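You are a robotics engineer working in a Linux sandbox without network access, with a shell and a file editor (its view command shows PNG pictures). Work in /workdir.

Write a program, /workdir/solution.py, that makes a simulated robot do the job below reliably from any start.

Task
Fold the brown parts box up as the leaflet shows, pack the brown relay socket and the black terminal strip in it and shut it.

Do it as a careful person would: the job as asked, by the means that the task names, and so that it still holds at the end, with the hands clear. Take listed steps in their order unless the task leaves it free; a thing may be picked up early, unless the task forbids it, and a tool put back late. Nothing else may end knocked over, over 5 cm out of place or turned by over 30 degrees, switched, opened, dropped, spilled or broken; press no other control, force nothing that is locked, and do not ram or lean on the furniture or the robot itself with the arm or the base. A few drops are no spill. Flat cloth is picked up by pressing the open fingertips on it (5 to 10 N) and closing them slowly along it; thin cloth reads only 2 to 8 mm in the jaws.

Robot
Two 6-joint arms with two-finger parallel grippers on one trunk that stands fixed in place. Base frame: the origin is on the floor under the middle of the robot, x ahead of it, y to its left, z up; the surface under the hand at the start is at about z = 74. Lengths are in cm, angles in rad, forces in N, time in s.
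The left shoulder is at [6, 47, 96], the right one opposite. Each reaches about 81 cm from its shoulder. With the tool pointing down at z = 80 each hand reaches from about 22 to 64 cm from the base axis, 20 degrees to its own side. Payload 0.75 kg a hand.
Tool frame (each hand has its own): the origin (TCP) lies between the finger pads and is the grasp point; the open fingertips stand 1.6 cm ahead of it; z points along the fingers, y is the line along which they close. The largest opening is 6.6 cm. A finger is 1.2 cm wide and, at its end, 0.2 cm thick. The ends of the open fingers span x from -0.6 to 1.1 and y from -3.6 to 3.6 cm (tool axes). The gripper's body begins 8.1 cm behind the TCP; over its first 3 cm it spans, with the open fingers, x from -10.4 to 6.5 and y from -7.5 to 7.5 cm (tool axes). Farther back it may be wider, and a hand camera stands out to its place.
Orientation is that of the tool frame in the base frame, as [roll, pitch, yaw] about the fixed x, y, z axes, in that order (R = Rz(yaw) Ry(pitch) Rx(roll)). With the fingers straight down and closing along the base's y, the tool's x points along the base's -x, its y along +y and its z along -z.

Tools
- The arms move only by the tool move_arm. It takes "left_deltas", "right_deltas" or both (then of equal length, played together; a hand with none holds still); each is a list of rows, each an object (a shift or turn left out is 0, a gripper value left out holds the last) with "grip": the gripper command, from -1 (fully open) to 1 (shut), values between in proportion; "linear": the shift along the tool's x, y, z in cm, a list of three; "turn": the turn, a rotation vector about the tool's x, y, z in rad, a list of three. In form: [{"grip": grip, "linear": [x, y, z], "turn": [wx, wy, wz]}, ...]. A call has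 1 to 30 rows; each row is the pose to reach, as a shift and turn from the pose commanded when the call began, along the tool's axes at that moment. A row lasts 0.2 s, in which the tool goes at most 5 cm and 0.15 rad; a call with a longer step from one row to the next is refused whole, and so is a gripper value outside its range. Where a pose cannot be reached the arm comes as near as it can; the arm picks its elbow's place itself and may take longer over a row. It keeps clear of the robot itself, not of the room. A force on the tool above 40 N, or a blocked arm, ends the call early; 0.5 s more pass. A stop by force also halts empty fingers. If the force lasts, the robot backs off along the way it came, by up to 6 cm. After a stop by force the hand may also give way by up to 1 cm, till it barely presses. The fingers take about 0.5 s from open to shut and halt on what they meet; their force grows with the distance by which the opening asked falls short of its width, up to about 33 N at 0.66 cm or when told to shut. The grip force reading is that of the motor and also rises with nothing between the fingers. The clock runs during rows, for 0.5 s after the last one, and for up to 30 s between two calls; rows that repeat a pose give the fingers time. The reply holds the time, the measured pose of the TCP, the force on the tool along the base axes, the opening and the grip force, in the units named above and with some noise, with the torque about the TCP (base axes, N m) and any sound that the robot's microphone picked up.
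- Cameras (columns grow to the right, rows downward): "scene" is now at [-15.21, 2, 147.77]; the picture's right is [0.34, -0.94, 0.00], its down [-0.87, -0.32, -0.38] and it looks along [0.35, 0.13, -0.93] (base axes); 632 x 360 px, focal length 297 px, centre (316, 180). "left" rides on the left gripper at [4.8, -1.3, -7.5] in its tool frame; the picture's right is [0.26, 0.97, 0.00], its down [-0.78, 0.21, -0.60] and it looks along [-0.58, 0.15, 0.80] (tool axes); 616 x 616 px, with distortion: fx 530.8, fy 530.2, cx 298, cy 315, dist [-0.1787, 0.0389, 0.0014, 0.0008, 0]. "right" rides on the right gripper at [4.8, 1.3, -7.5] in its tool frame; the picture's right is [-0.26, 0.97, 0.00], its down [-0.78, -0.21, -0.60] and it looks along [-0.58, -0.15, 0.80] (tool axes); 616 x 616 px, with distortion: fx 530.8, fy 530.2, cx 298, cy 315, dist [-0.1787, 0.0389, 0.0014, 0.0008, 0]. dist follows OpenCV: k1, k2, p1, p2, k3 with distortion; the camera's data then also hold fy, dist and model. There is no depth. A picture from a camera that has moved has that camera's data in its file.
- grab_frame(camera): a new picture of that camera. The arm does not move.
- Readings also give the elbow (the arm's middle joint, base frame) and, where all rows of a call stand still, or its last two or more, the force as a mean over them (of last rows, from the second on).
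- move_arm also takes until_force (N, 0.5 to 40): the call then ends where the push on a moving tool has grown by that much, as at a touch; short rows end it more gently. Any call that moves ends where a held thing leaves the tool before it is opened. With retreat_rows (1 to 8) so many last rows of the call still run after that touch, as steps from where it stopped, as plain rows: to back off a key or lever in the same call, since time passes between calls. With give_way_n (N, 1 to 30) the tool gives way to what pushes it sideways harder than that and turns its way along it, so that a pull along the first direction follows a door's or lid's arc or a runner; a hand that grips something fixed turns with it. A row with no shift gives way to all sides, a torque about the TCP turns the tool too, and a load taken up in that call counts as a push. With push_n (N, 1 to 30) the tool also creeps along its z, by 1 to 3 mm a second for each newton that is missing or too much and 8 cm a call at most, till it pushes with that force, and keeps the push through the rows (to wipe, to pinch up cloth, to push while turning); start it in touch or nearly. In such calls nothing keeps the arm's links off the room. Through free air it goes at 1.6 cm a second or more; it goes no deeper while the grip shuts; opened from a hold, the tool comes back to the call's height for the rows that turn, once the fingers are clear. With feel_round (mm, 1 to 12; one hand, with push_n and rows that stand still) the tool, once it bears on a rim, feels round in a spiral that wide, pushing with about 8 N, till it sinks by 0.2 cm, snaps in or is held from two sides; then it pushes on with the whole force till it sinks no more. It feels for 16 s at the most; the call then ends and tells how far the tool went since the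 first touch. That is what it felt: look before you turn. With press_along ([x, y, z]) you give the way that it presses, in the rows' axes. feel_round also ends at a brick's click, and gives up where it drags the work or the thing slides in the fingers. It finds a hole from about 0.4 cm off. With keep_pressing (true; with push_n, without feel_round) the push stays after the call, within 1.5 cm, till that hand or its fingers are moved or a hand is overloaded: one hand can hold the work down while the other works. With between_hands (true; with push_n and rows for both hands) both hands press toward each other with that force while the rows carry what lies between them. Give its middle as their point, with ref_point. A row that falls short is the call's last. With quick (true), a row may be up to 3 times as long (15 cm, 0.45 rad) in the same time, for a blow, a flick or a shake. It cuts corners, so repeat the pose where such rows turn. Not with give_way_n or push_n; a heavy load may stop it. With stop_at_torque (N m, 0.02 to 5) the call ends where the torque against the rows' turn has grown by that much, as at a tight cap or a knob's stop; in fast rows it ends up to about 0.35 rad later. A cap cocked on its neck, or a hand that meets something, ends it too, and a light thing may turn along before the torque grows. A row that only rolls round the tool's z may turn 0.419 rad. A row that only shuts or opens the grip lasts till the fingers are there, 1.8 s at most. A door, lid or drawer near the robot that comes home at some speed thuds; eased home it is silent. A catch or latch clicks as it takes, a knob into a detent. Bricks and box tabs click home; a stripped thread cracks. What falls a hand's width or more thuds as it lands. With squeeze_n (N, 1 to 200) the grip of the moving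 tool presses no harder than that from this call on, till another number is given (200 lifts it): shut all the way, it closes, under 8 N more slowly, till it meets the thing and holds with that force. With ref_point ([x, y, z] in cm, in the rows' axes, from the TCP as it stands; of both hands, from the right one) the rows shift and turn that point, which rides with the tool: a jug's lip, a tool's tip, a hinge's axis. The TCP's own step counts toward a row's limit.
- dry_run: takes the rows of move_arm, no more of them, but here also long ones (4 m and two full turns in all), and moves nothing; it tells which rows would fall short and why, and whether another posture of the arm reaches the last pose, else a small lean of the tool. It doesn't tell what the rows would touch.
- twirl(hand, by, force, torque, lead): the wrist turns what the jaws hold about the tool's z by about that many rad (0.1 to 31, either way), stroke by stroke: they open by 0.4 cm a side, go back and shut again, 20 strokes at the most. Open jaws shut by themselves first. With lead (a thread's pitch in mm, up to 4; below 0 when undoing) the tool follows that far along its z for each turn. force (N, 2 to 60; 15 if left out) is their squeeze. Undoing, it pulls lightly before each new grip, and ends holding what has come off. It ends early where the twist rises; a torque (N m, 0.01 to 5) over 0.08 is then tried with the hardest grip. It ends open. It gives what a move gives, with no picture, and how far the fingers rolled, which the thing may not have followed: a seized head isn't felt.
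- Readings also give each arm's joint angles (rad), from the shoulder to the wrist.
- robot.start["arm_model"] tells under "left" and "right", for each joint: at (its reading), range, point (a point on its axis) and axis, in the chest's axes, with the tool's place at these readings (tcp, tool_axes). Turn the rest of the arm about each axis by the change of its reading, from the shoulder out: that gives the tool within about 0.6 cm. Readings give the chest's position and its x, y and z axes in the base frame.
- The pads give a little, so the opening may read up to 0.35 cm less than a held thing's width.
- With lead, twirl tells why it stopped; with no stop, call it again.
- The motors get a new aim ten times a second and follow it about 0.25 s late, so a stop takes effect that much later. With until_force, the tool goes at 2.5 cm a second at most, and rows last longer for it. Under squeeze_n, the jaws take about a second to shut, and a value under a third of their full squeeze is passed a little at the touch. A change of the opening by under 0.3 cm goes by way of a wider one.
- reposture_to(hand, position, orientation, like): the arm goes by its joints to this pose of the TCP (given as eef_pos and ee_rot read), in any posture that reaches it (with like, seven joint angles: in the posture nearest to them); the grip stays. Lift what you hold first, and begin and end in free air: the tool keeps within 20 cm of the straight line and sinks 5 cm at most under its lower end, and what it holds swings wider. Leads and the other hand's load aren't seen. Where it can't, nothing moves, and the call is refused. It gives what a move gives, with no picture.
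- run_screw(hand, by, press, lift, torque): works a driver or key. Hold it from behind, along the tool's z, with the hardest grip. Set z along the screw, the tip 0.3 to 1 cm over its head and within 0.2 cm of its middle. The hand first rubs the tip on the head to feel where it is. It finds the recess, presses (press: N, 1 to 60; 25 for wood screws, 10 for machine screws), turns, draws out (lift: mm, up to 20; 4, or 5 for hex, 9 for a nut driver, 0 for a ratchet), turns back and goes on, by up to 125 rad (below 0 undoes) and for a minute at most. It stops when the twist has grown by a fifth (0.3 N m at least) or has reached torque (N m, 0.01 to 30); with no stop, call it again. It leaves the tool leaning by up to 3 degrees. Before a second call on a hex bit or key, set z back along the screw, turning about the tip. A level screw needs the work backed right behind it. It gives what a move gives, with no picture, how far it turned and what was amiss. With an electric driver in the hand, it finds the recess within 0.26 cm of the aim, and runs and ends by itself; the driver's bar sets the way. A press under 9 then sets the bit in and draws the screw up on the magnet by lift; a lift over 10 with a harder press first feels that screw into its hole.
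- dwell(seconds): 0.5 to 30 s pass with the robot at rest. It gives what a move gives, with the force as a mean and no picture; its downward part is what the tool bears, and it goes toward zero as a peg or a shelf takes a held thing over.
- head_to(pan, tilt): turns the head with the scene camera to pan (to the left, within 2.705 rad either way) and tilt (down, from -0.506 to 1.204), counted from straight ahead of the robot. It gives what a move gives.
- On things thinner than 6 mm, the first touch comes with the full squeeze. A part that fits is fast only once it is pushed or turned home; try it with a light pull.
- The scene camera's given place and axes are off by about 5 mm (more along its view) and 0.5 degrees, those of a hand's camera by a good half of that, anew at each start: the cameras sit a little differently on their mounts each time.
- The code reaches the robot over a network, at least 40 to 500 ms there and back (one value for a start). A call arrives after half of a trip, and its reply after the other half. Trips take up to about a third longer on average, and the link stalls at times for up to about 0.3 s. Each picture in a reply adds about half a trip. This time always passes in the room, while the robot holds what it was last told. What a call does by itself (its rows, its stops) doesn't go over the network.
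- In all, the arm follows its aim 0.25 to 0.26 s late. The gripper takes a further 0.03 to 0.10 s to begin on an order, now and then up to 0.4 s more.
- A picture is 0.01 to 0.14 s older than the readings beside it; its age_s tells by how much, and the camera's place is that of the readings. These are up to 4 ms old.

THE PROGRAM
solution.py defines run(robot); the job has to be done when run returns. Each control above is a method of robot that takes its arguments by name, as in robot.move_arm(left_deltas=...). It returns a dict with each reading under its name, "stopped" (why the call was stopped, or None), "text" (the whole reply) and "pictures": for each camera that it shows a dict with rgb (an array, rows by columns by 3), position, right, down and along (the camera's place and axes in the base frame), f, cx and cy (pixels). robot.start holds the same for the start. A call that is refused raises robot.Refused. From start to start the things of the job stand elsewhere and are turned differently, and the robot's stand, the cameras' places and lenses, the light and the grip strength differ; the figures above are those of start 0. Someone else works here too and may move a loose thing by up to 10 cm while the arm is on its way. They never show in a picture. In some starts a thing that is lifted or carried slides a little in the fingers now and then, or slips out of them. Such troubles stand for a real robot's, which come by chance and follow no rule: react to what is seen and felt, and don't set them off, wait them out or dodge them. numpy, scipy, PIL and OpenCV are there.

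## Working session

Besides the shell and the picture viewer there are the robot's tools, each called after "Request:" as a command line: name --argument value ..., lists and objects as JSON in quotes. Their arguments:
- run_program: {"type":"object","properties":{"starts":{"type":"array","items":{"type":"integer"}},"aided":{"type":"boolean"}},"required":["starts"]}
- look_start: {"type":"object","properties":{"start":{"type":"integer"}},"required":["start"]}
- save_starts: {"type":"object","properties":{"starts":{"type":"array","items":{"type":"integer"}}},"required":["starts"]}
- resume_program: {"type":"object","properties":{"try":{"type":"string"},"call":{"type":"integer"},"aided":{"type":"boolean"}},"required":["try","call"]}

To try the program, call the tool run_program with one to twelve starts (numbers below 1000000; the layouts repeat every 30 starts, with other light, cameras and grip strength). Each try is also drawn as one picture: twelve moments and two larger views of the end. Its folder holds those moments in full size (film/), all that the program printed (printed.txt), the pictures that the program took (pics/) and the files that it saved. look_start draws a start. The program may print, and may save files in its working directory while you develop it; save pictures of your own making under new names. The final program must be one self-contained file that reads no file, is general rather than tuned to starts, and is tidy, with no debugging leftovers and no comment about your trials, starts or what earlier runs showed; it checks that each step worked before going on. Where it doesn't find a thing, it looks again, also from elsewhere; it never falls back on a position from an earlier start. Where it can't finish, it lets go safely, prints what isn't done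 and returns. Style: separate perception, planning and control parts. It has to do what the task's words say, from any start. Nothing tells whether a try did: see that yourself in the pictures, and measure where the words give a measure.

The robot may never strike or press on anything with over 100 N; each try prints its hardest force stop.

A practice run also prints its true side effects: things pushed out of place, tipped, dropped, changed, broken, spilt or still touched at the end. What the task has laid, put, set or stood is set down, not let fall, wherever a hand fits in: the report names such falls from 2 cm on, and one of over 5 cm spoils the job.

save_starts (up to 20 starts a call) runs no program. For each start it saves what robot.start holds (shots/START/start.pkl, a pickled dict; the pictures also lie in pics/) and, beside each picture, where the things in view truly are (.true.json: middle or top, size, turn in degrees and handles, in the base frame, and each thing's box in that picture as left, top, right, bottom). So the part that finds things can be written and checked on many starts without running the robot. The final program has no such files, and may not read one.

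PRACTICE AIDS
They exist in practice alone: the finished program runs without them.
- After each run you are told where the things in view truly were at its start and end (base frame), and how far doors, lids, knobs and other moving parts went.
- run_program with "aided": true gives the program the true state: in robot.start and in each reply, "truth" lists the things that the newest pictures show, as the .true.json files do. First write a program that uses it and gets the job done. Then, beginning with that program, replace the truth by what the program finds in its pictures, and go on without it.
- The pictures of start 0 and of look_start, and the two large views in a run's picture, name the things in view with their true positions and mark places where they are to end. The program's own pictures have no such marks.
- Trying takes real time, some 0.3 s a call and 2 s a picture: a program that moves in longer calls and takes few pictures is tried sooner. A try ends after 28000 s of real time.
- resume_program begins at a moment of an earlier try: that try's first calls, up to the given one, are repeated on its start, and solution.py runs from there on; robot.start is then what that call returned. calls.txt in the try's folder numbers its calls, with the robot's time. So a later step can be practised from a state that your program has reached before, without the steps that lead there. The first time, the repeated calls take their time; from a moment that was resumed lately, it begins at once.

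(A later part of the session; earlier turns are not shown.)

View /workdir/tmp/m0.png

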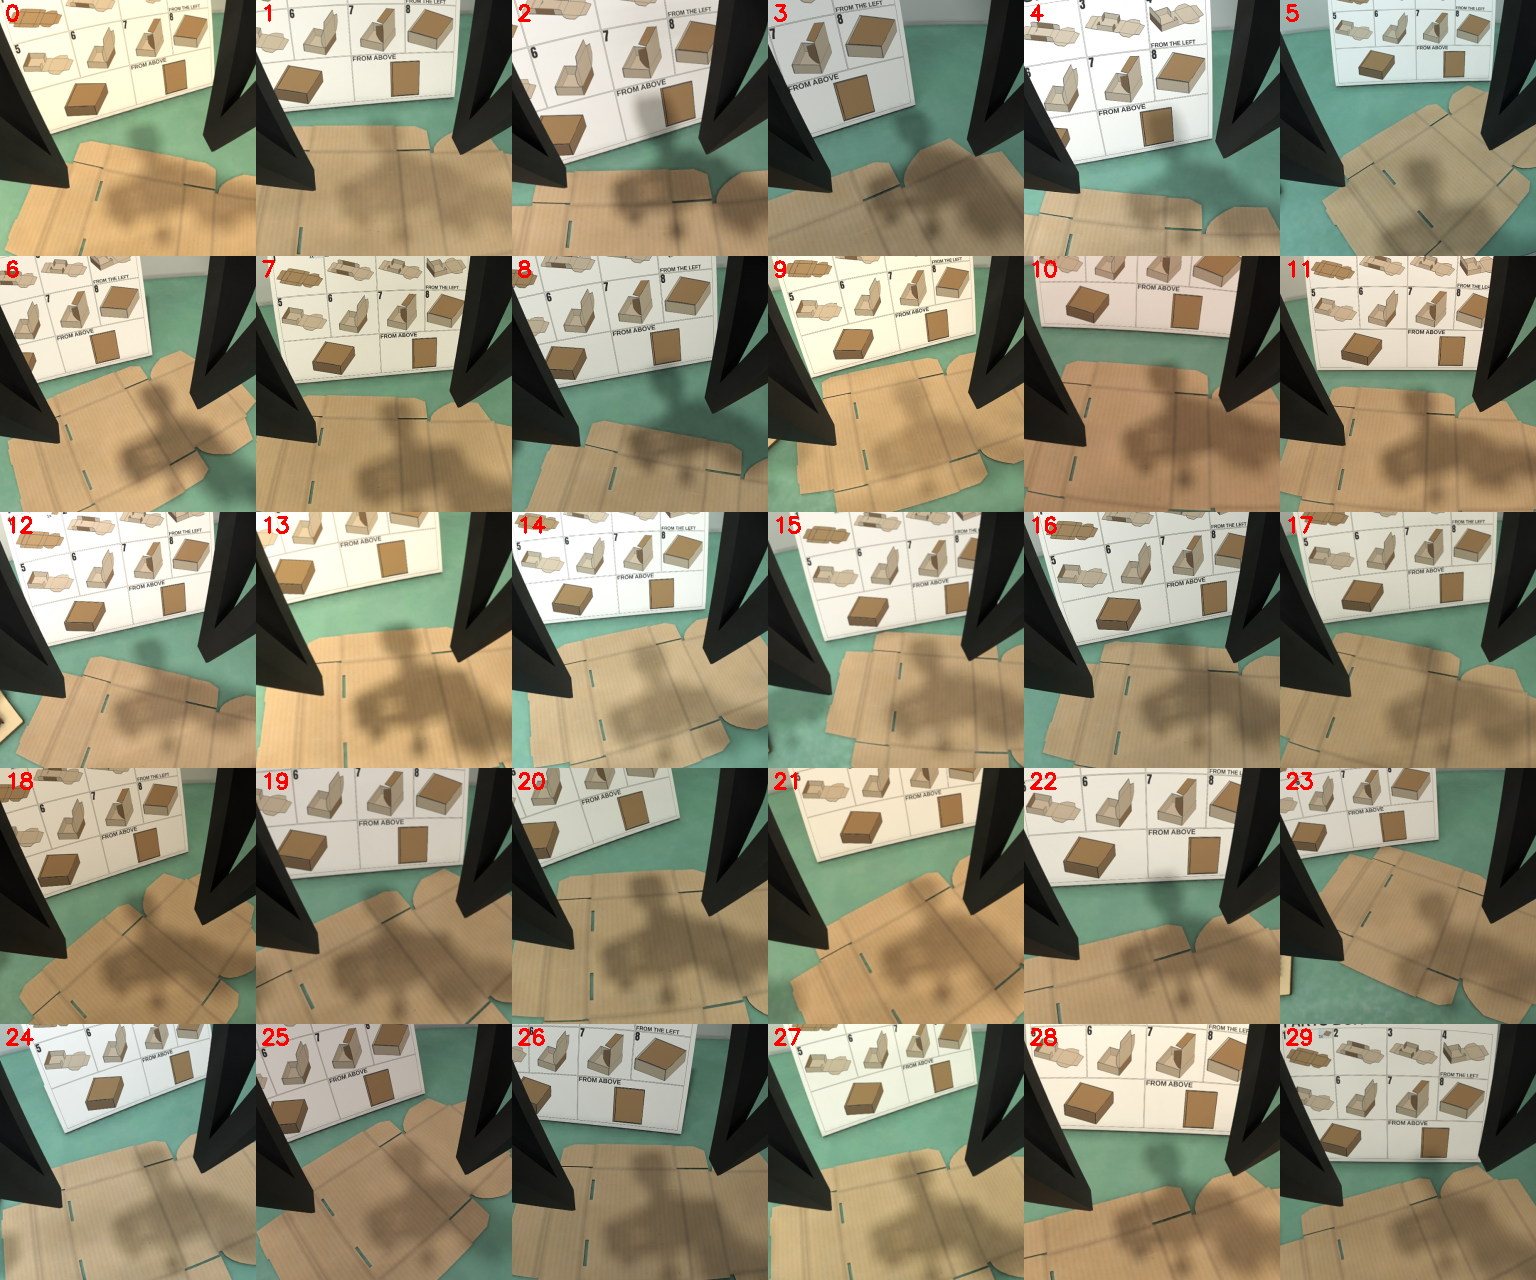

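```bash
mkdir -p /workdir/dev; cd /workdir; cat > dev/lib0.py <<'E'
import numpy as np, cv2, math, json, pickle, os
from scipy.spatial.transform import Rotation as Rot

def unit(v):
    v=np.asarray(v,float); return v/np.linalg.norm(v)
def rotv(v): return Rot.from_rotvec(v).as_matrix()
def logr(R): return Rot.from_matrix(R).as_rotvec()
def Rz(a): return rotv([0,0,a])
def Ry(a): return rotv([0,a,0])
def Rx(a): return rotv([a,0,0])
DOWN=np.array([[-1,0,0],[0,1,0],[0,0,-1.]])
def frame(z,y):
    z=unit(z); y=np.asarray(y,float); y=unit(y-z*(y@z)); return np.column_stack([np.cross(y,z),y,z])
np.set_printoptions(precision=2,suppress=True,linewidth=200)

class Bot:
    def __init__(s,robot):
        s.r=robot; s.last=robot.start
        s.cmd={h:s.meas(h) for h in('left','right')}
        s.grip={'left':-1,'right':-1}
        s.n=0
    def meas(s,h):
        return np.array(s.last[h+'_eef_pos'],float), Rot.from_euler('xyz',s.last[h+'_ee_rot']).as_matrix()
    def path(s,h,ways,step=2.0,rstep=0.12):
        p0,R0=s.cmd[h]; out=[]
        for p,R in ways:
            p=np.asarray(p,float); w=logr(R0.T@R)
            n=max(1,math.ceil(max(np.linalg.norm(p-p0)/step,np.linalg.norm(w)/rstep)))
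            for i in range(1,n+1): out.append((p0+(p-p0)*i/n,R0@rotv(w*i/n)))
            p0,R0=p,R
        return out
    def play(s,paths,grips=None,**kw):
        n=max(len(v) for v in paths.values())
        for h in paths: paths[h]=paths[h]+[paths[h][-1]]*(n-len(paths[h]))
        if grips: s.grip.update(grips)
        for k in range(0,n,30):
            a={}
            for h,P in paths.items():
                p0,R0=s.cmd[h]
                a[h+'_deltas']=[dict(grip=float(s.grip[h]),linear=[float(x) for x in R0.T@(p-p0)],turn=[float(x) for x in logr(R0.T@R)]) for p,R in P[k:k+30]]
            s.last=s.r.move_arm(**a,**kw)
            for h,P in paths.items(): s.cmd[h]=P[k:k+30][-1]
            if s.last['stopped']:
                print('STOP',s.last['stopped'])
                for h in paths: s.cmd[h]=s.meas(h)
                break
        return s.last
    def go(s,h,p,R=None,grip=None,step=3.0,rstep=0.12,hold=0,**kw):
        R=s.cmd[h][1] if R is None else R
        P=s.path(h,[(p,R)],step,rstep); P+= [P[-1]]*hold
        return s.play({h:P},None if grip is None else {h:grip},**kw)
    def report(s,h,tag=''):
        p,R=s.meas(h); pc,Rc=s.cmd[h]
        print(tag,h,'t',s.last['t'],'p',p,'err',p-pc,'rerr',np.degrees(logr(R@Rc.T)),'F',s.last[h+'_wrist_force'],'gap',s.last[h+'_finger_gap'],s.last[h+'_finger_force'])
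    def pic(s,c,name=None):
        r=s.r.grab_frame(camera=c); P=r['pictures'][c]
        if name:
            pickle.dump({'pic':P,'truth':r.get('truth'),'read':{k:v for k,v in s.last.items() if k not in('pictures','truth')}},open(name+'.pkl','wb'))
        return P
E
cat > dev/e1.py <<'E'
def run(robot):
    b=Bot(robot)
    print(robot.start.keys())
    b.go('left',[35,45,105],DOWN); b.report('left')
    print(b.last['text']); print(b.last.keys(), b.last['pictures'].keys())
    R=Ry(-0.3)@DOWN
    for i,(y,z,x) in enumerate([(-3,104,48),(-13,104,48),(-23,104,48),(-3,97,44),(-13,97,44),(-23,97,44),(-13,108,35)]):
        b.go('right',[x,y,z],R); b.report('right'); b.pic('right',f'leaf{i}')
    R=Ry(0.6)@DOWN
    for i,(x,y,z) in enumerate([(30,-5,105),(30,-15,105),(30,-25,105),(33,-2,92),(33,-12,92),(33,-22,92),(33,-32,92)]):
        b.go('right',[x,y,z],R); b.report('right'); b.pic('right',f'blank{i}')
    r=robot.grab_frame(camera='scene'); print(r.keys()); print(r['text'])
    b.go('right',[30,-45,105],DOWN)
    r=robot.head_to(pan=0,tilt=0.85); print(r['text'],r['pictures'].keys())
    b.pic('scene','scene')
E
cat dev/lib0.py dev/e1.py > solution.py
```

```text
(no output)
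```

Request:
run_program --starts '[27]' --aided true

```text
start 27: the program ran to its end; ended at 32 s after 33 calls; force stops 0; side effects: none; picture: runs/003_start27/film.png
truly, at the start (base frame, cm): brown parts box middle [38.6, -10.6, 74.1], turned -180.0 degrees; brown relay socket middle [45.4, 19.1, 75.9], turned 100.0 degrees; brown parts box inside top [38.6, -10.8, 74.3], turned -180.0 degrees; black terminal strip middle [55.9, 19.8, 75.9], turned 175.0 degrees; brown parts box right side middle [26.6, -10.7, 74.1], turned to -0.0 degrees (shut 90.0, open 0.0); brown parts box front wall middle [38.5, -0.2, 74.1], turned to -0.0 degrees (shut 90.0, open 0.0); brown parts box back wall middle [38.6, -21.0, 74.1], turned to -0.0 degrees (shut 90.0, open 0.0); brown parts box right front ear middle [26.6, -0.5, 74.1], turned to -0.0 degrees (shut 90.0, open 0.0); brown parts box right back ear middle [26.7, -21.0, 74.1], turned to 0.0 degrees (shut 90.0, open 0.0); brown parts box wall top middle [38.5, 2.9, 74.1], turned to -0.0 degrees (shut 90.0, open 0.0); brown parts box left side middle [50.5, -10.5, 74.1], turned to -0.0 degrees (shut 90.0, open 0.0); brown parts box inner wall middle [38.4, 5.9, 74.1], turned to -0.0 degrees (shut 90.0, open 0.0); brown parts box left front ear middle [50.4, -0.3, 74.1], turned to -0.0 degrees (shut 90.0, open 0.0); brown parts box left back ear middle [50.5, -20.8, 74.1], turned to 0.0 degrees (shut 90.0, open 0.0); brown parts box lid middle [38.7, -30.9, 74.1], turned to 0.0 degrees (shut 90.0, open 0.0); brown parts box right lid wing middle [27.9, -31.4, 74.1], turned to 0.0 degrees (shut 90.0, open 0.0)
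truly, at the end (base frame, cm): brown parts box middle [38.6, -10.6, 74.1], turned -180.0 degrees; brown relay socket middle [45.4, 19.1, 75.9], turned 100.0 degrees; brown parts box inside top [38.6, -10.8, 74.3], turned -180.0 degrees; black terminal strip middle [55.9, 19.8, 75.9], turned 175.0 degrees; brown parts box lid flap middle [38.8, -40.4, 74.1], turned to 0.0 degrees (shut 90.0, open 0.0); brown parts box right lid wing middle [27.9, -31.4, 74.1], turned to 0.0 degrees (shut 90.0, open 0.0); brown parts box lid middle [38.7, -30.9, 74.1], turned to 0.0 degrees (shut 90.0, open 0.0); brown parts box right back ear middle [26.7, -21.0, 74.1], turned to 0.0 degrees (shut 90.0, open 0.0); brown parts box left lid wing middle [49.5, -31.2, 74.1], turned to 0.0 degrees (shut 90.0, open 0.0); brown parts box back wall middle [38.6, -21.0, 74.1], turned to -0.0 degrees (shut 90.0, open 0.0); order board middle [50.9, 19.6, 74.5], turned 95.0 degrees
truly, parts that move: brown parts box right side turns from 90 (shut) to 0 (open) degrees: -0 at the start, -0 to -0 on the way, -0 at the end; brown parts box front wall turns from 90 (shut) to 0 (open) degrees: -0 at the start, -0 to -0 on the way, -0 at the end; brown parts box back wall turns from 90 (shut) to 0 (open) degrees: -0 at the start, -0 to -0 on the way, -0 at the end; brown parts box right front ear turns from 90 (shut) to 0 (open) degrees: -0 at the start, -0 to -0 on the way, -0 at the end; brown parts box right back ear turns from 90 (shut) to 0 (open) degrees: 0 at the start, 0 to 0 on the way, 0 at the end; brown parts box wall top turns from 90 (shut) to 0 (open) degrees: -0 at the start, -0 to -0 on the way, -0 at the end; brown parts box left side turns from 90 (shut) to 0 (open) degrees: -0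 at the start, -0 to -0 on the way, -0 at the end; brown parts box inner wall turns from 90 (shut) to 0 (open) degrees: -0 at the start, -0 to -0 on the way, -0 at the end
, 'pictures']) dict_keys([])
 right t 4.8 p [ 44.36  -4.85 103.71] err [-3.64 -1.85 -0.29] rerr [-0.04  4.18  0.2 ] F [-2.6, -2.6, -0.1] gap 6.6 0.1
 right t 6.4 p [ 44.75 -14.46 102.83] err [-3.25 -1.46 -1.17] rerr [-0.58  4.47 -0.36] F [5.3, 5.8, 2.2] gap 6.6 0.1
 right t 8.0 p [ 44.87 -24.67 102.96] err [-3.13 -1.67 -1.04] rerr [-0.19  4.47 -0.32] F [4.2, 2.7, 1.7] gap 6.6 0.0
 right t 10.4 p [40.19 -5.   96.8 ] err [-3.81 -2.   -0.2 ] rerr [-0.37  4.18 -0.01] F [-3.3, -6.3, -2.1] gap 6.6 0.1
 right t 12.0 p [ 40.41 -14.54  96.22] err [-3.59 -1.54 -0.78] rerr [-0.58  4.3  -0.36] F [3.2, 3.8, 0.7] gap 6.6 0.2
 right t 13.6 p [ 40.3  -24.51  96.57] err [-3.7  -1.51 -0.43] rerr [-0.09  4.41  0.01] F [2.9, 2.9, 0.3] gap 6.6 0.2
 right t 15.6 p [ 32.02 -15.16 108.39] err [-2.98 -2.16  0.39] rerr [-0.1   4.07  0.18] F [-3.0, -4.1, -2.6] gap 6.6 0.1
 right t 18.0 p [ 26.47  -6.83 105.86] err [-3.53 -1.83  0.86] rerr [-0.36  3.44  0.63] F [-5.7, -5.7, -3.2] gap 6.6 0.0
 right t 19.6 p [ 27.08 -16.46 105.5 ] err [-2.92 -1.46  0.5 ] rerr [-0.24  4.18 -0.24] F [4.9, 5.0, 1.8] gap 6.6 0.0
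 right t 21.2 p [ 27.09 -26.4  105.68] err [-2.91 -1.4   0.68] rerr [ 0.3   4.01 -0.2 ] F [3.9, 2.7, 0.4] gap 6.6 0.2
 right t 23.8 p [29.1  -3.89 92.78] err [-3.9  -1.89  0.78] rerr [-0.07  3.61 -0.15] F [-5.6, -6.4, -0.9] gap 6.6 0.1
 right t 25.4 p [ 29.05 -13.54  92.26] err [-3.95 -1.54  0.26] rerr [-0.38  4.3  -0.14] F [4.3, 4.6, -0.1] gap 6.6 0.0
 right t 26.9 p [ 29.08 -23.48  92.64] err [-3.92 -1.48  0.64] rerr [ 0.08  4.35 -0.15] F [4.7, 3.3, -1.4] gap 6.6 0.0
 right t 28.5 p [ 29.   -33.48  92.53] err [-4.   -1.48  0.53] rerr [ 0.48  4.24 -0.16] F [3.6, 1.5, -1.6] gap 6.6 0.1
dict_keys(['stopped', 'text', 'taken', 'truth', 'pictures'])
taken
t: 32.0
left_eef_pos: [34.62, 44.85, 105.08]
left_ee_rot: [-3.124, -0.002, 3.14]
left_wrist_force: [-0.8, -0.4, 0.9]
left_torque: [-0.01, -0.01, 0.05]
left_finger_gap: 6.58
left_finger_force: 0.1
left_joint angles: [0.063, -0.236, 0.0, 1.857, 0.017, 1.522, 0.059]
left_elbow: [4.74, 47.32, 126.99]
right_eef_pos: [26.62, -46.54, 105.39]
right_ee_rot: [3.126, -0.075, -3.141]
right_wrist_force: [1.1, 1.2, -0.6]
right_torque: [0.01, -0.03, -0.05]
right_finger_gap: 6.6
right_finger_force: 0.1
right_joint angles: [0.007, -0.456, 0.0, 2.035, 0.016, 1.639, 0.007]
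right_elbow: [-1.75, -47.17, 125.61]
chest position: [0.01, -0.01, 96.0]
chest axes: [[1.0, 0.0, 0.0], [0.0, 1.0, 0.0], [0.0, 0.0, 1.0]]
head pan, tilt: [-0.002, 0.85] dict_keys([])
```

```bash
cd /workdir/runs/003_start27; ls . pics film; head -c 2500 printed.txt; cat calls.txt | cut -c1-300 | head -12; python3 -c "
import pickle
s=pickle.load(open('/workdir/shots/27/start.pkl','rb')); print(s['text'])"
```

```text
.:
blank0.pkl
blank1.pkl
blank2.pkl
blank3.pkl
blank4.pkl
blank5.pkl
blank6.pkl
calls.txt
film
film.png
leaf0.pkl
leaf1.pkl
leaf2.pkl
leaf3.pkl
leaf4.pkl
leaf5.pkl
leaf6.pkl
pics
printed.txt
scene.pkl
solution.py

film:
00_0s.png
01_6s.png
02_6s.png
03_12s.png
04_18s.png
05_18s.png
06_24s.png
07_24s.png
08_29s.png
09_32s.png
10_32s.png
11_32s.png

pics:
000_left.json
000_left.png
000_right.json
000_right.png
000_scene.json
000_scene.png
003_right.json
003_right.png
006_right.json
006_right.png
008_right.json
008_right.png
010_right.json
010_right.png
013_right.json
013_right.png
015_right.json
015_right.png
017_right.json
017_right.png
020_right.json
020_right.png
022_right.json
022_right.png
024_right.json
024_right.png
027_right.json
027_right.png
029_right.json
029_right.png
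031_right.json
031_right.png
033_right.json
033_right.png
034_scene.json
034_scene.png
037_scene.json
037_scene.png
dict_keys(['stopped', 'text', 't', 'left_eef_pos', 'left_ee_rot', 'left_wrist_force', 'left_torque', 'left_finger_gap', 'left_finger_force', 'left_joint angles', 'left_elbow', 'right_eef_pos', 'right_ee_rot', 'right_wrist_force', 'right_torque', 'right_finger_gap', 'right_finger_force', 'right_joint angles', 'right_elbow', 'chest position', 'chest axes', 'head pan, tilt', 'truth', 'pictures', 'arm_model'])
 left t 3.0 p [ 34.57  44.81 105.16] err [-0.43 -0.19  0.16] rerr [-0.78  0.11 -0.02] F [-1.5, -1.0, 0.2] gap 6.58 0.1
t: 3.0
left_eef_pos: [34.57, 44.81, 105.16]
left_ee_rot: [-3.128, -0.002, -3.142]
left_wrist_force: [-1.5, -1.0, 0.2]
left_torque: [0.03, 0.08, 0.03]
left_finger_gap: 6.58
left_finger_force: 0.1
left_joint angles: [0.066, -0.239, 0.0, 1.857, 0.014, 1.525, 0.065]
left_elbow: [4.7, 47.05, 126.68]
right_eef_pos: [33.57, -10.84, 102.12]
right_ee_rot: [-3.123, -0.014, -3.136]
right_wrist_force: [0.8, 2.3, 0.3]
right_torque: [-0.03, 0.09, 0.04]
right_finger_gap: 6.6
right_finger_force: 0.0
right_joint angles: [0.92, 0.353, 0.0, 1.218, 0.002, 1.595, 0.915]
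right_elbow: [15.72, -34.02, 122.21]
left joints allow a turn about the tool's z of: [2.967, -2.967]
chest position: [0.01, -0.01, 96.0]
chest axes: [[1.0, 0.0, 0.0], [0.0, 1.0, 0.0], [0.0, 0.0, 1.0]]
head pan, tilt: [-0.126, 0.937]
dict_keys(['stopped', 'text', 't', 'left_eef_pos', 'left_ee_rot', 'left_wrist_force', 'left_torque', 'left_finger_gap', 'left_finger_force', 'left_joint angles', 'left_elbow', 'right_eef_pos', 'right_ee_rot', 'right_wrist_force', 'right_torque', 'right_finger_gap', 'right_finger_force', 'right_joint angles', 'right_elbow', "left joints allow a turn about the tool's z of", 'chest position', 'chest axes', 'head pan, tilt', 'truth', 'pictures']) dict_keys([])
 right t 4.8 p [ 44.36  -4.85 103.71] err [-3.64 -1.85 -0.29] rerr [-0.04  4.18  0.2 ] F [-2.6, -2.6, -0.1] gap 6.6 0.1
 right t 6.4 p [ 44.75 -14.46 102.83] err [-3.25 -1.46 -1.17] rerr [-0.58  4.47 -0.36] F [5.3, 5.8, 2.2] gap 6.6 0.1
 right t 8.0 p [ 44.87 -24.67 102.96] err [-3.13 -1.67 -1.04] rerr [-0.19  4.47 -0.32] F [4.2, 2.7, 1.7] gap 6.6 0.0
 right t 10.4 p [40.19 -5.   96.8 ] err [-3.81 -2.   -0.2 ] rerr [-0.37  4.18 -0.01] F [-3.3, -6.3, -2.1] gap 6.6 0.1
 right t 12.0 p [ 40.41 -14.54  96.22] err [-3.59 -1.54 -0.78] rerr [-0.58  4.3  -0.36] F [3.2, 3.8, 0.7] gap 6.6 0.2
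 right t 13.6 p [ 40.3  -24.51  96.57] err [-3.7  -1.51 -0.43] rerr [-0.09  4.41  0.01] F [2.9, 2.9, 0.3] gap 6.6 0.2
 right t 15.61 3.0 s move_arm
2 4.8 s move_arm
3 4.9 s grab_frame
4 6.4 s move_arm
5 6.5 s grab_frame
6 8.0 s move_arm
7 8.1 s grab_frame
8 10.4 s move_arm
9 10.5 s grab_frame
10 12.0 s move_arm
11 12.1 s grab_frame
12 13.6 s move_arm
t: 0.0
left_eef_pos: [26.45, 11.95, 106.39]
left_ee_rot: [3.122, -0.012, 3.14]
left_wrist_force: [-0.4, 0.6, 0.3]
left_torque: [0.02, 0.01, -0.03]
left_finger_gap: 6.58
left_finger_force: 0.0
left_joint angles: [1.042, 0.175, 0.0, 1.335, 0.002, 1.656, 1.04]
left_elbow: [11.77, 37.68, 124.52]
right_eef_pos: [33.57, -10.84, 102.12]
right_ee_rot: [-3.124, -0.014, -3.136]
right_wrist_force: [0.3, -0.3, 0.1]
right_torque: [0.01, -0.03, 0.0]
right_finger_gap: 6.6
right_finger_force: 0.0
right_joint angles: [0.92, 0.353, 0.0, 1.218, 0.002, 1.595, 0.915]
right_elbow: [15.72, -34.02, 122.21]
chest position: [0.01, -0.01, 96.0]
chest axes: [[1.0, 0.0, 0.0], [0.0, 1.0, 0.0], [0.0, 0.0, 1.0]]
head pan, tilt: [-0.126, 0.937]
```

View /workdir/runs/003_start27/film.png

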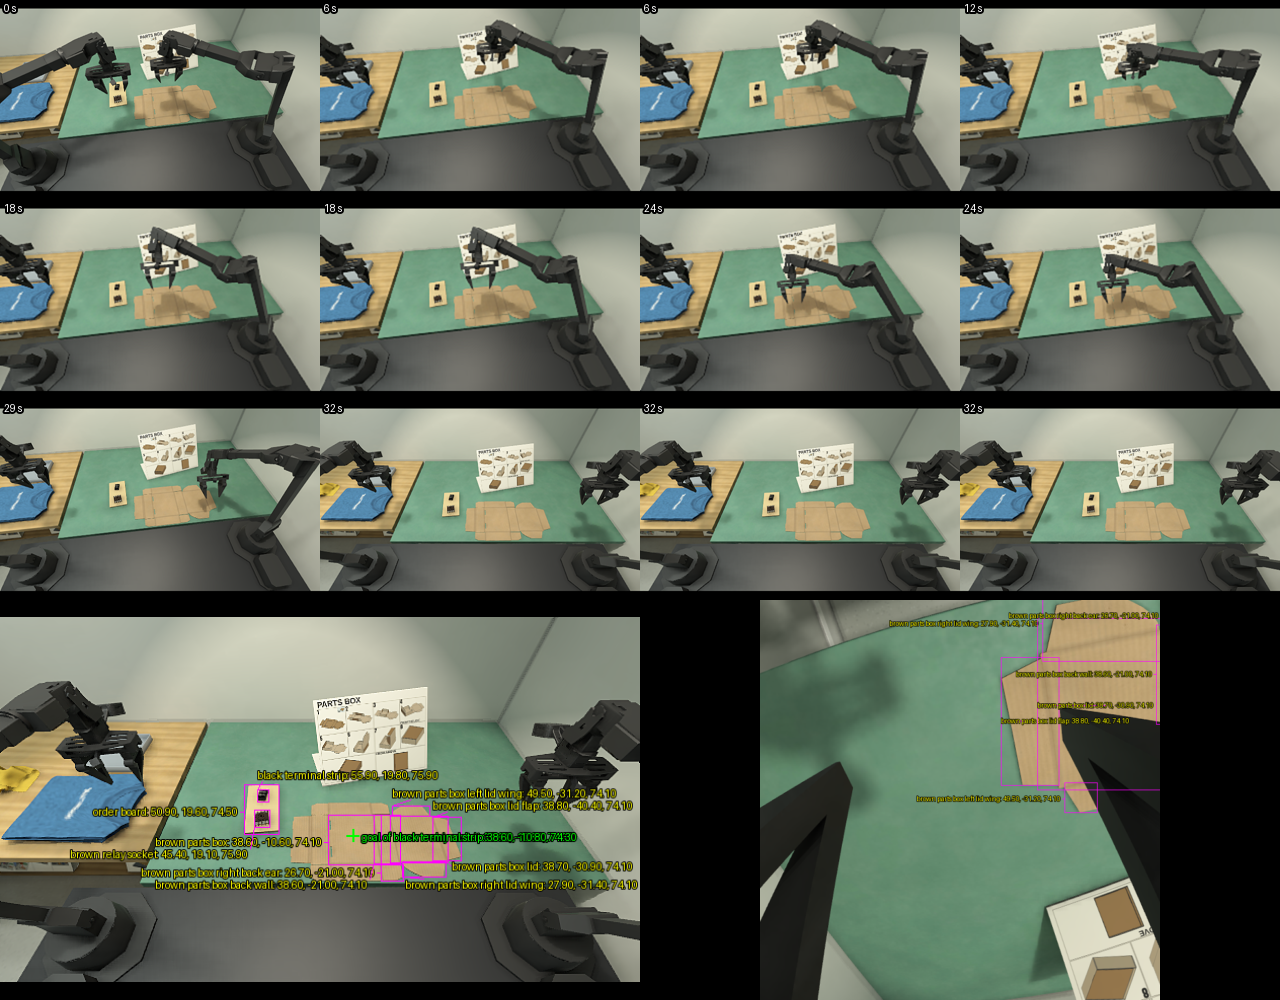

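```bash
cd /workdir; cat > dev/vis.py <<'E'
import numpy as np, cv2, pickle, json
def project(P,X):
    X=np.asarray(X,float)-np.array(P['position'])
    x=X@np.array(P['right']); y=X@np.array(P['down']); z=X@np.array(P['along'])
    x=x/z;y=y/z
    if 'dist' in P:
        k1,k2,p1,p2,k3=P['dist']; r2=x*x+y*y; d=1+k1*r2+k2*r2*r2+k3*r2**3
        x,y=x*d+2*p1*x*y+p2*(r2+2*x*x),y*d+p1*(r2+2*y*y)+2*p2*x*y
    return np.stack([P['cx']+P['f']*x,P['cy']+P.get('fy',P['f'])*y],-1)
def ortho(P,x0,x1,y0,y1,z=74.3,s=20):
    xs=np.arange(x1,x0,-1/s); ys=np.arange(y1,y0,-1/s)
    X,Y=np.meshgrid(xs,ys,indexing='ij')
    uv=project(P,np.stack([X,Y,X*0+z],-1)).astype(np.float32)
    return cv2.remap(P['rgb'],uv[...,0],uv[...,1],cv2.INTER_CUBIC)
def load(f): return pickle.load(open(f,'rb'))
E
python3 - <<'E'
import sys; sys.path.insert(0,'dev')
from vis import *
d='runs/003_start27/'
ims=[np.rot90(load(d+f'leaf{i}.pkl')['pic']['rgb'],2) for i in range(6)]
m=np.vstack([np.hstack(ims[:3]),np.hstack(ims[3:])]); cv2.imwrite('tmp/m0.png',m[...,::-1])
ims=[np.rot90(load(d+f'blank{i}.pkl')['pic']['rgb'],2) for i in [0,1,2,3,5,6]]
m=np.vstack([np.hstack(ims[:3]),np.hstack(ims[3:])]); cv2.imwrite('tmp/m1.png',m[...,::-1])
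E
```

```text
(no output)
```

View /workdir/tmp/m0.png

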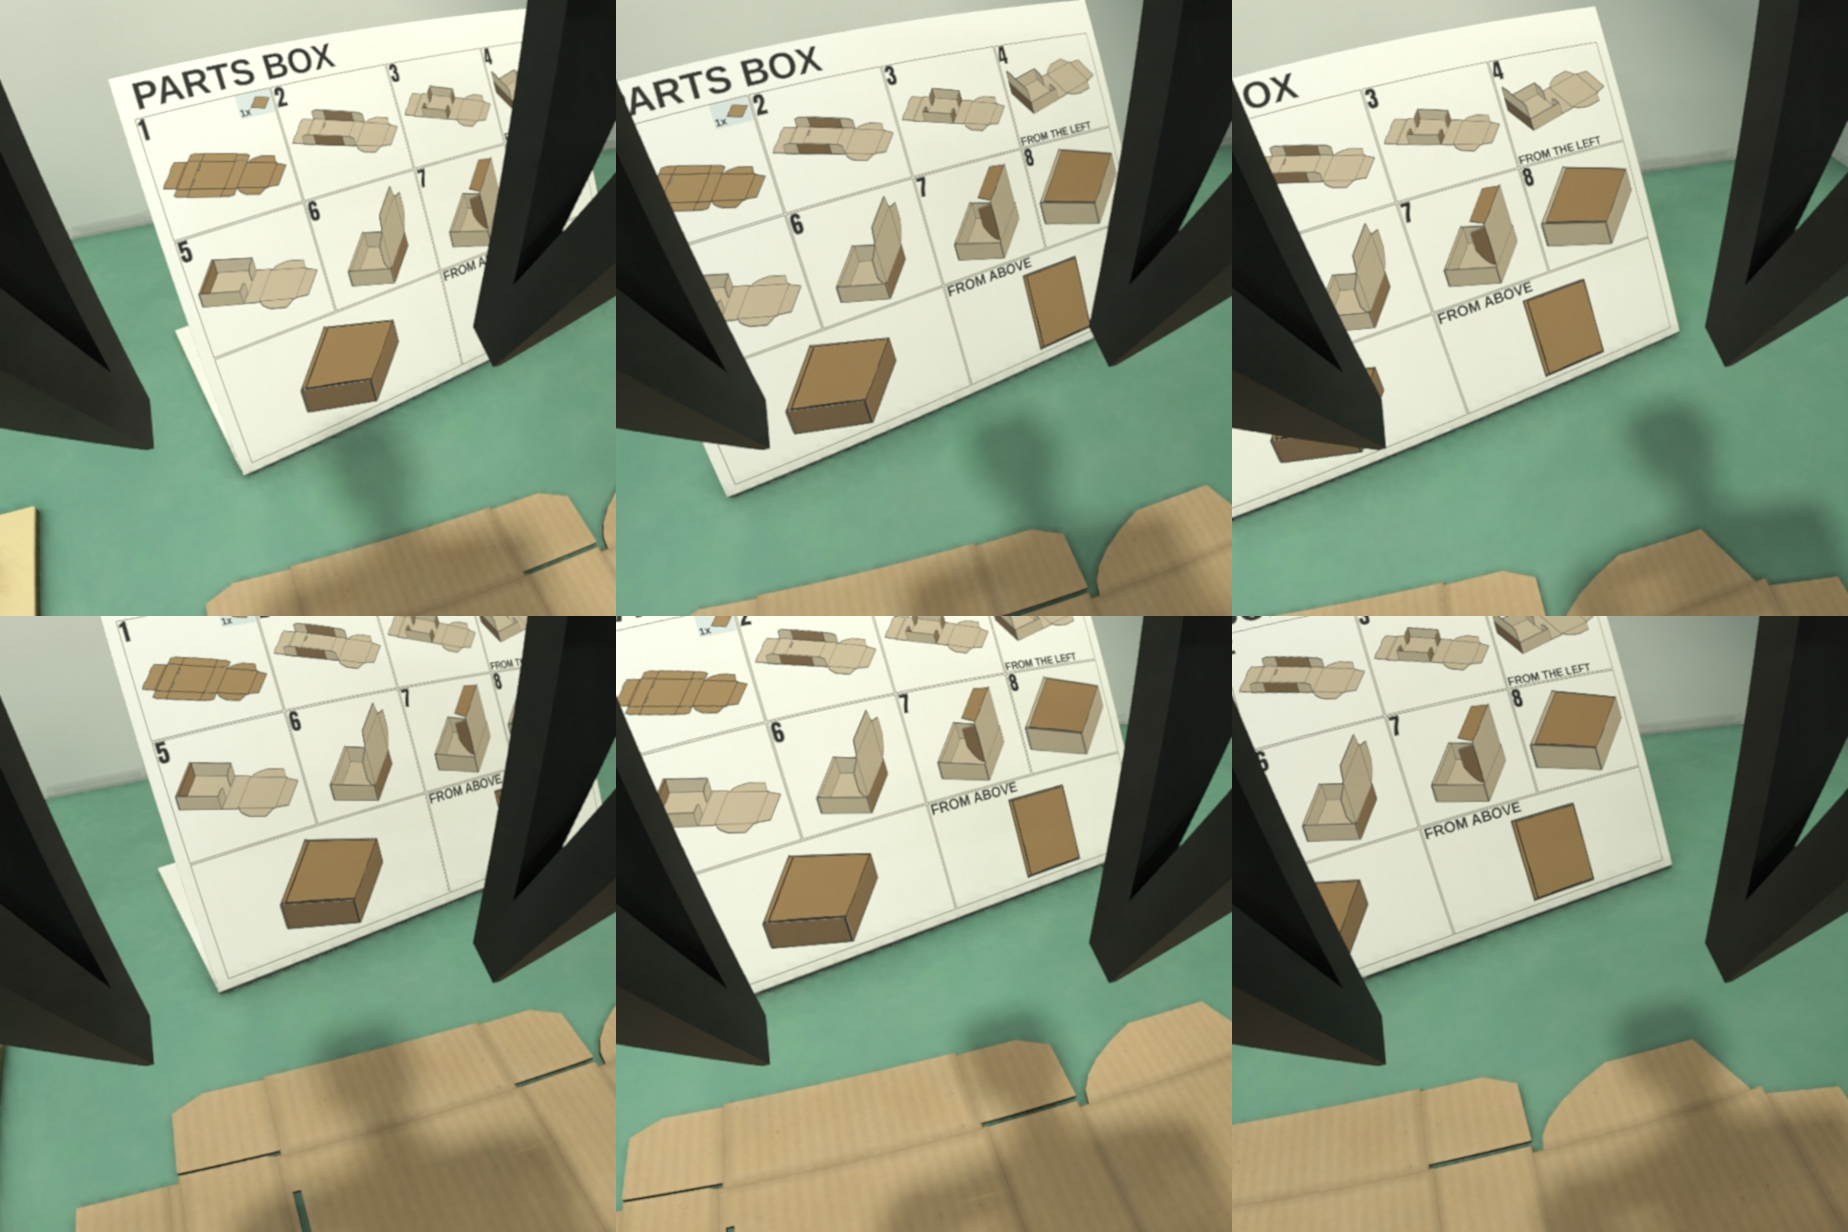

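View /workdir/tmp/m1.png

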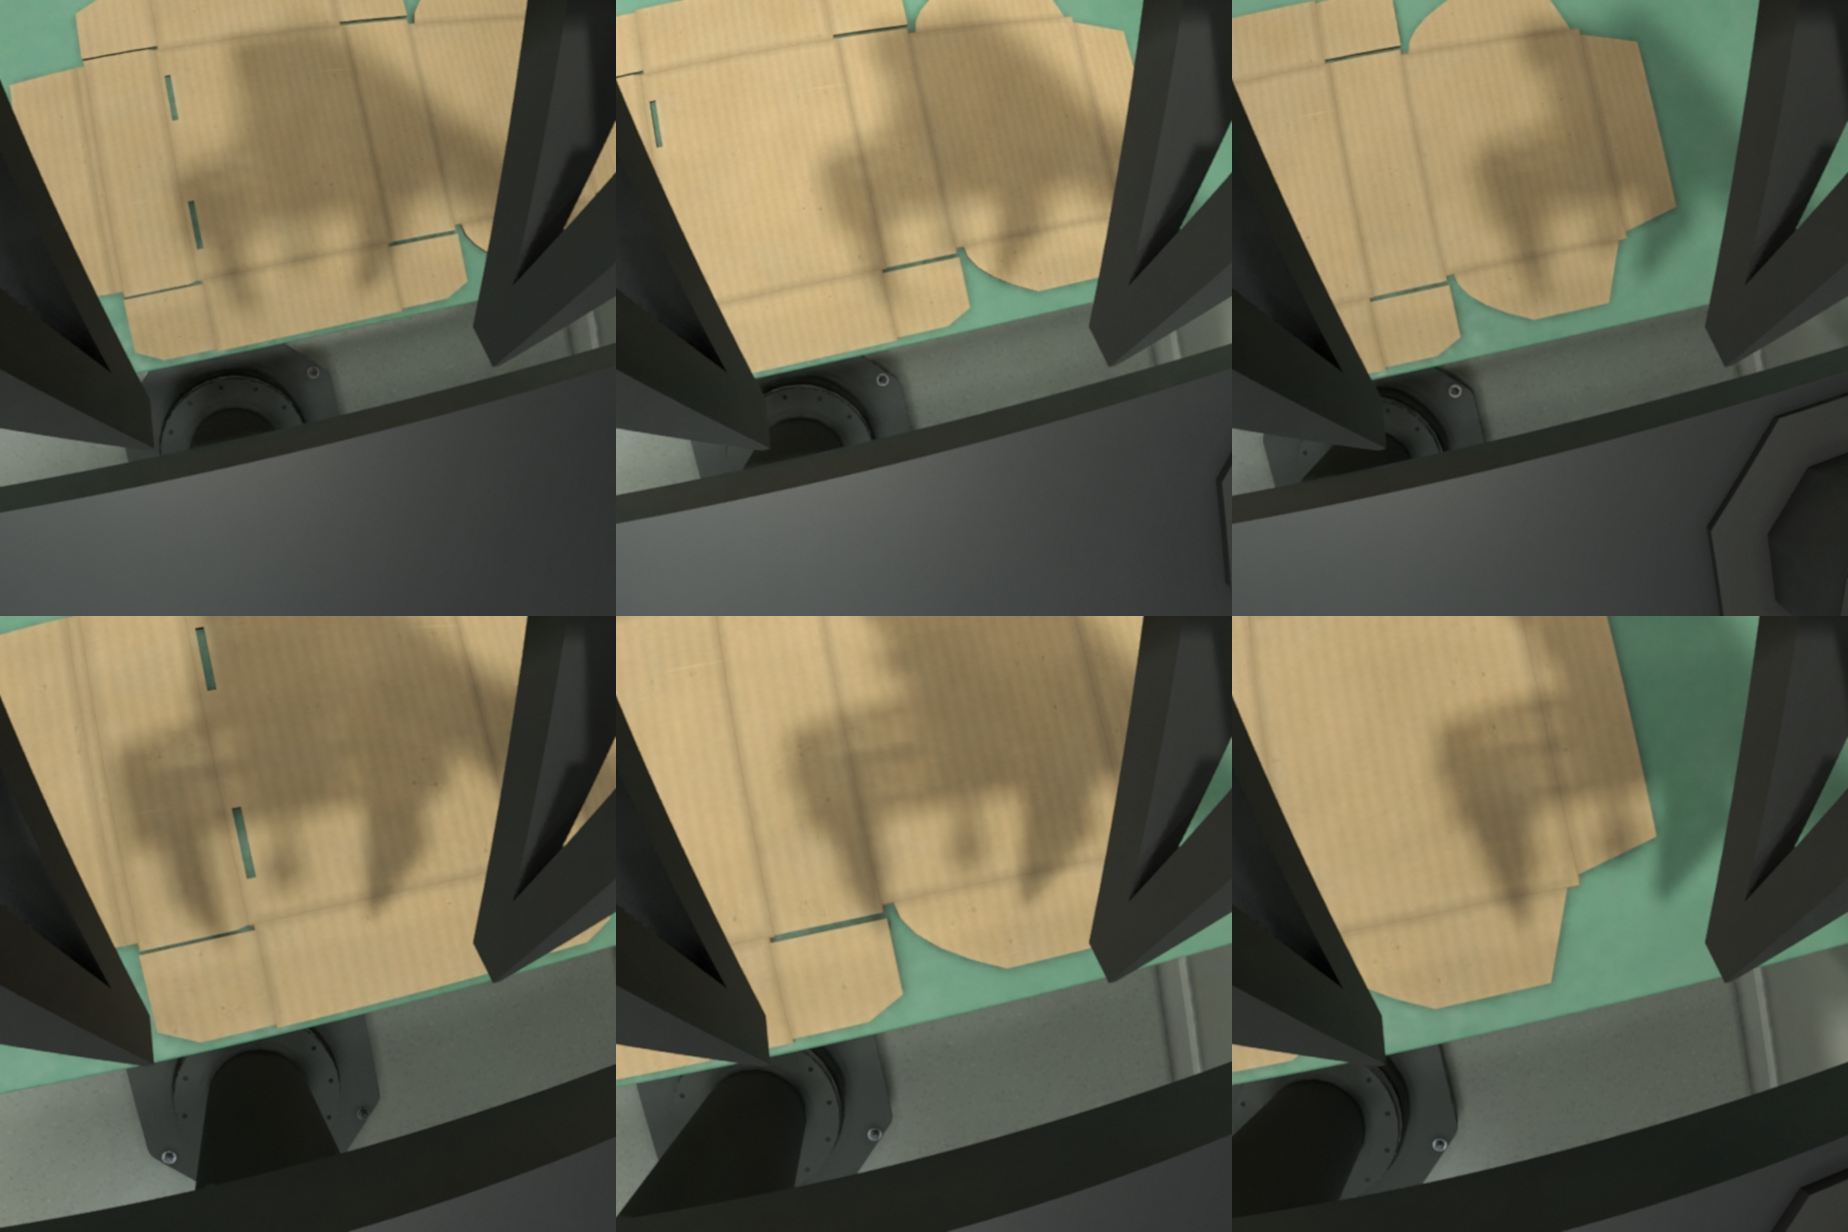

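```bash
cd /workdir; python3 - <<'E'
import sys; sys.path.insert(0,'dev')
from vis import *
d='runs/003_start27/'
im=lambda i: np.rot90(load(d+f'leaf{i}.pkl')['pic']['rgb'],2).copy()
def crop(i,x,y): 
    return cv2.resize(im(i)[max(0,y-65):max(0,y-65)+130,x-70:x+70],None,fx=3.2,fy=3.2,interpolation=cv2.INTER_CUBIC)
a=[crop(0,222,165),crop(1,216,130),crop(2,210,125),crop(2,320,100),crop(3,236,170),crop(2,125,270),crop(2,250,235),crop(2,352,205)]
cv2.imwrite('tmp/m0.png',np.vstack([np.hstack(a[:4]),np.hstack(a[4:])])[...,::-1])
o=[ortho(load(d+f'blank{i}.pkl')['pic'],20,58,-46,14,s=15) for i in [0,1,2]]
o.append(ortho(load(d+'scene.pkl')['pic'],20,58,-46,14,s=15))
cv2.imwrite('tmp/m1.png',np.vstack([np.hstack(o[:2]),np.hstack(o[2:])])[...,::-1])
E
```

```text
(no output)
```

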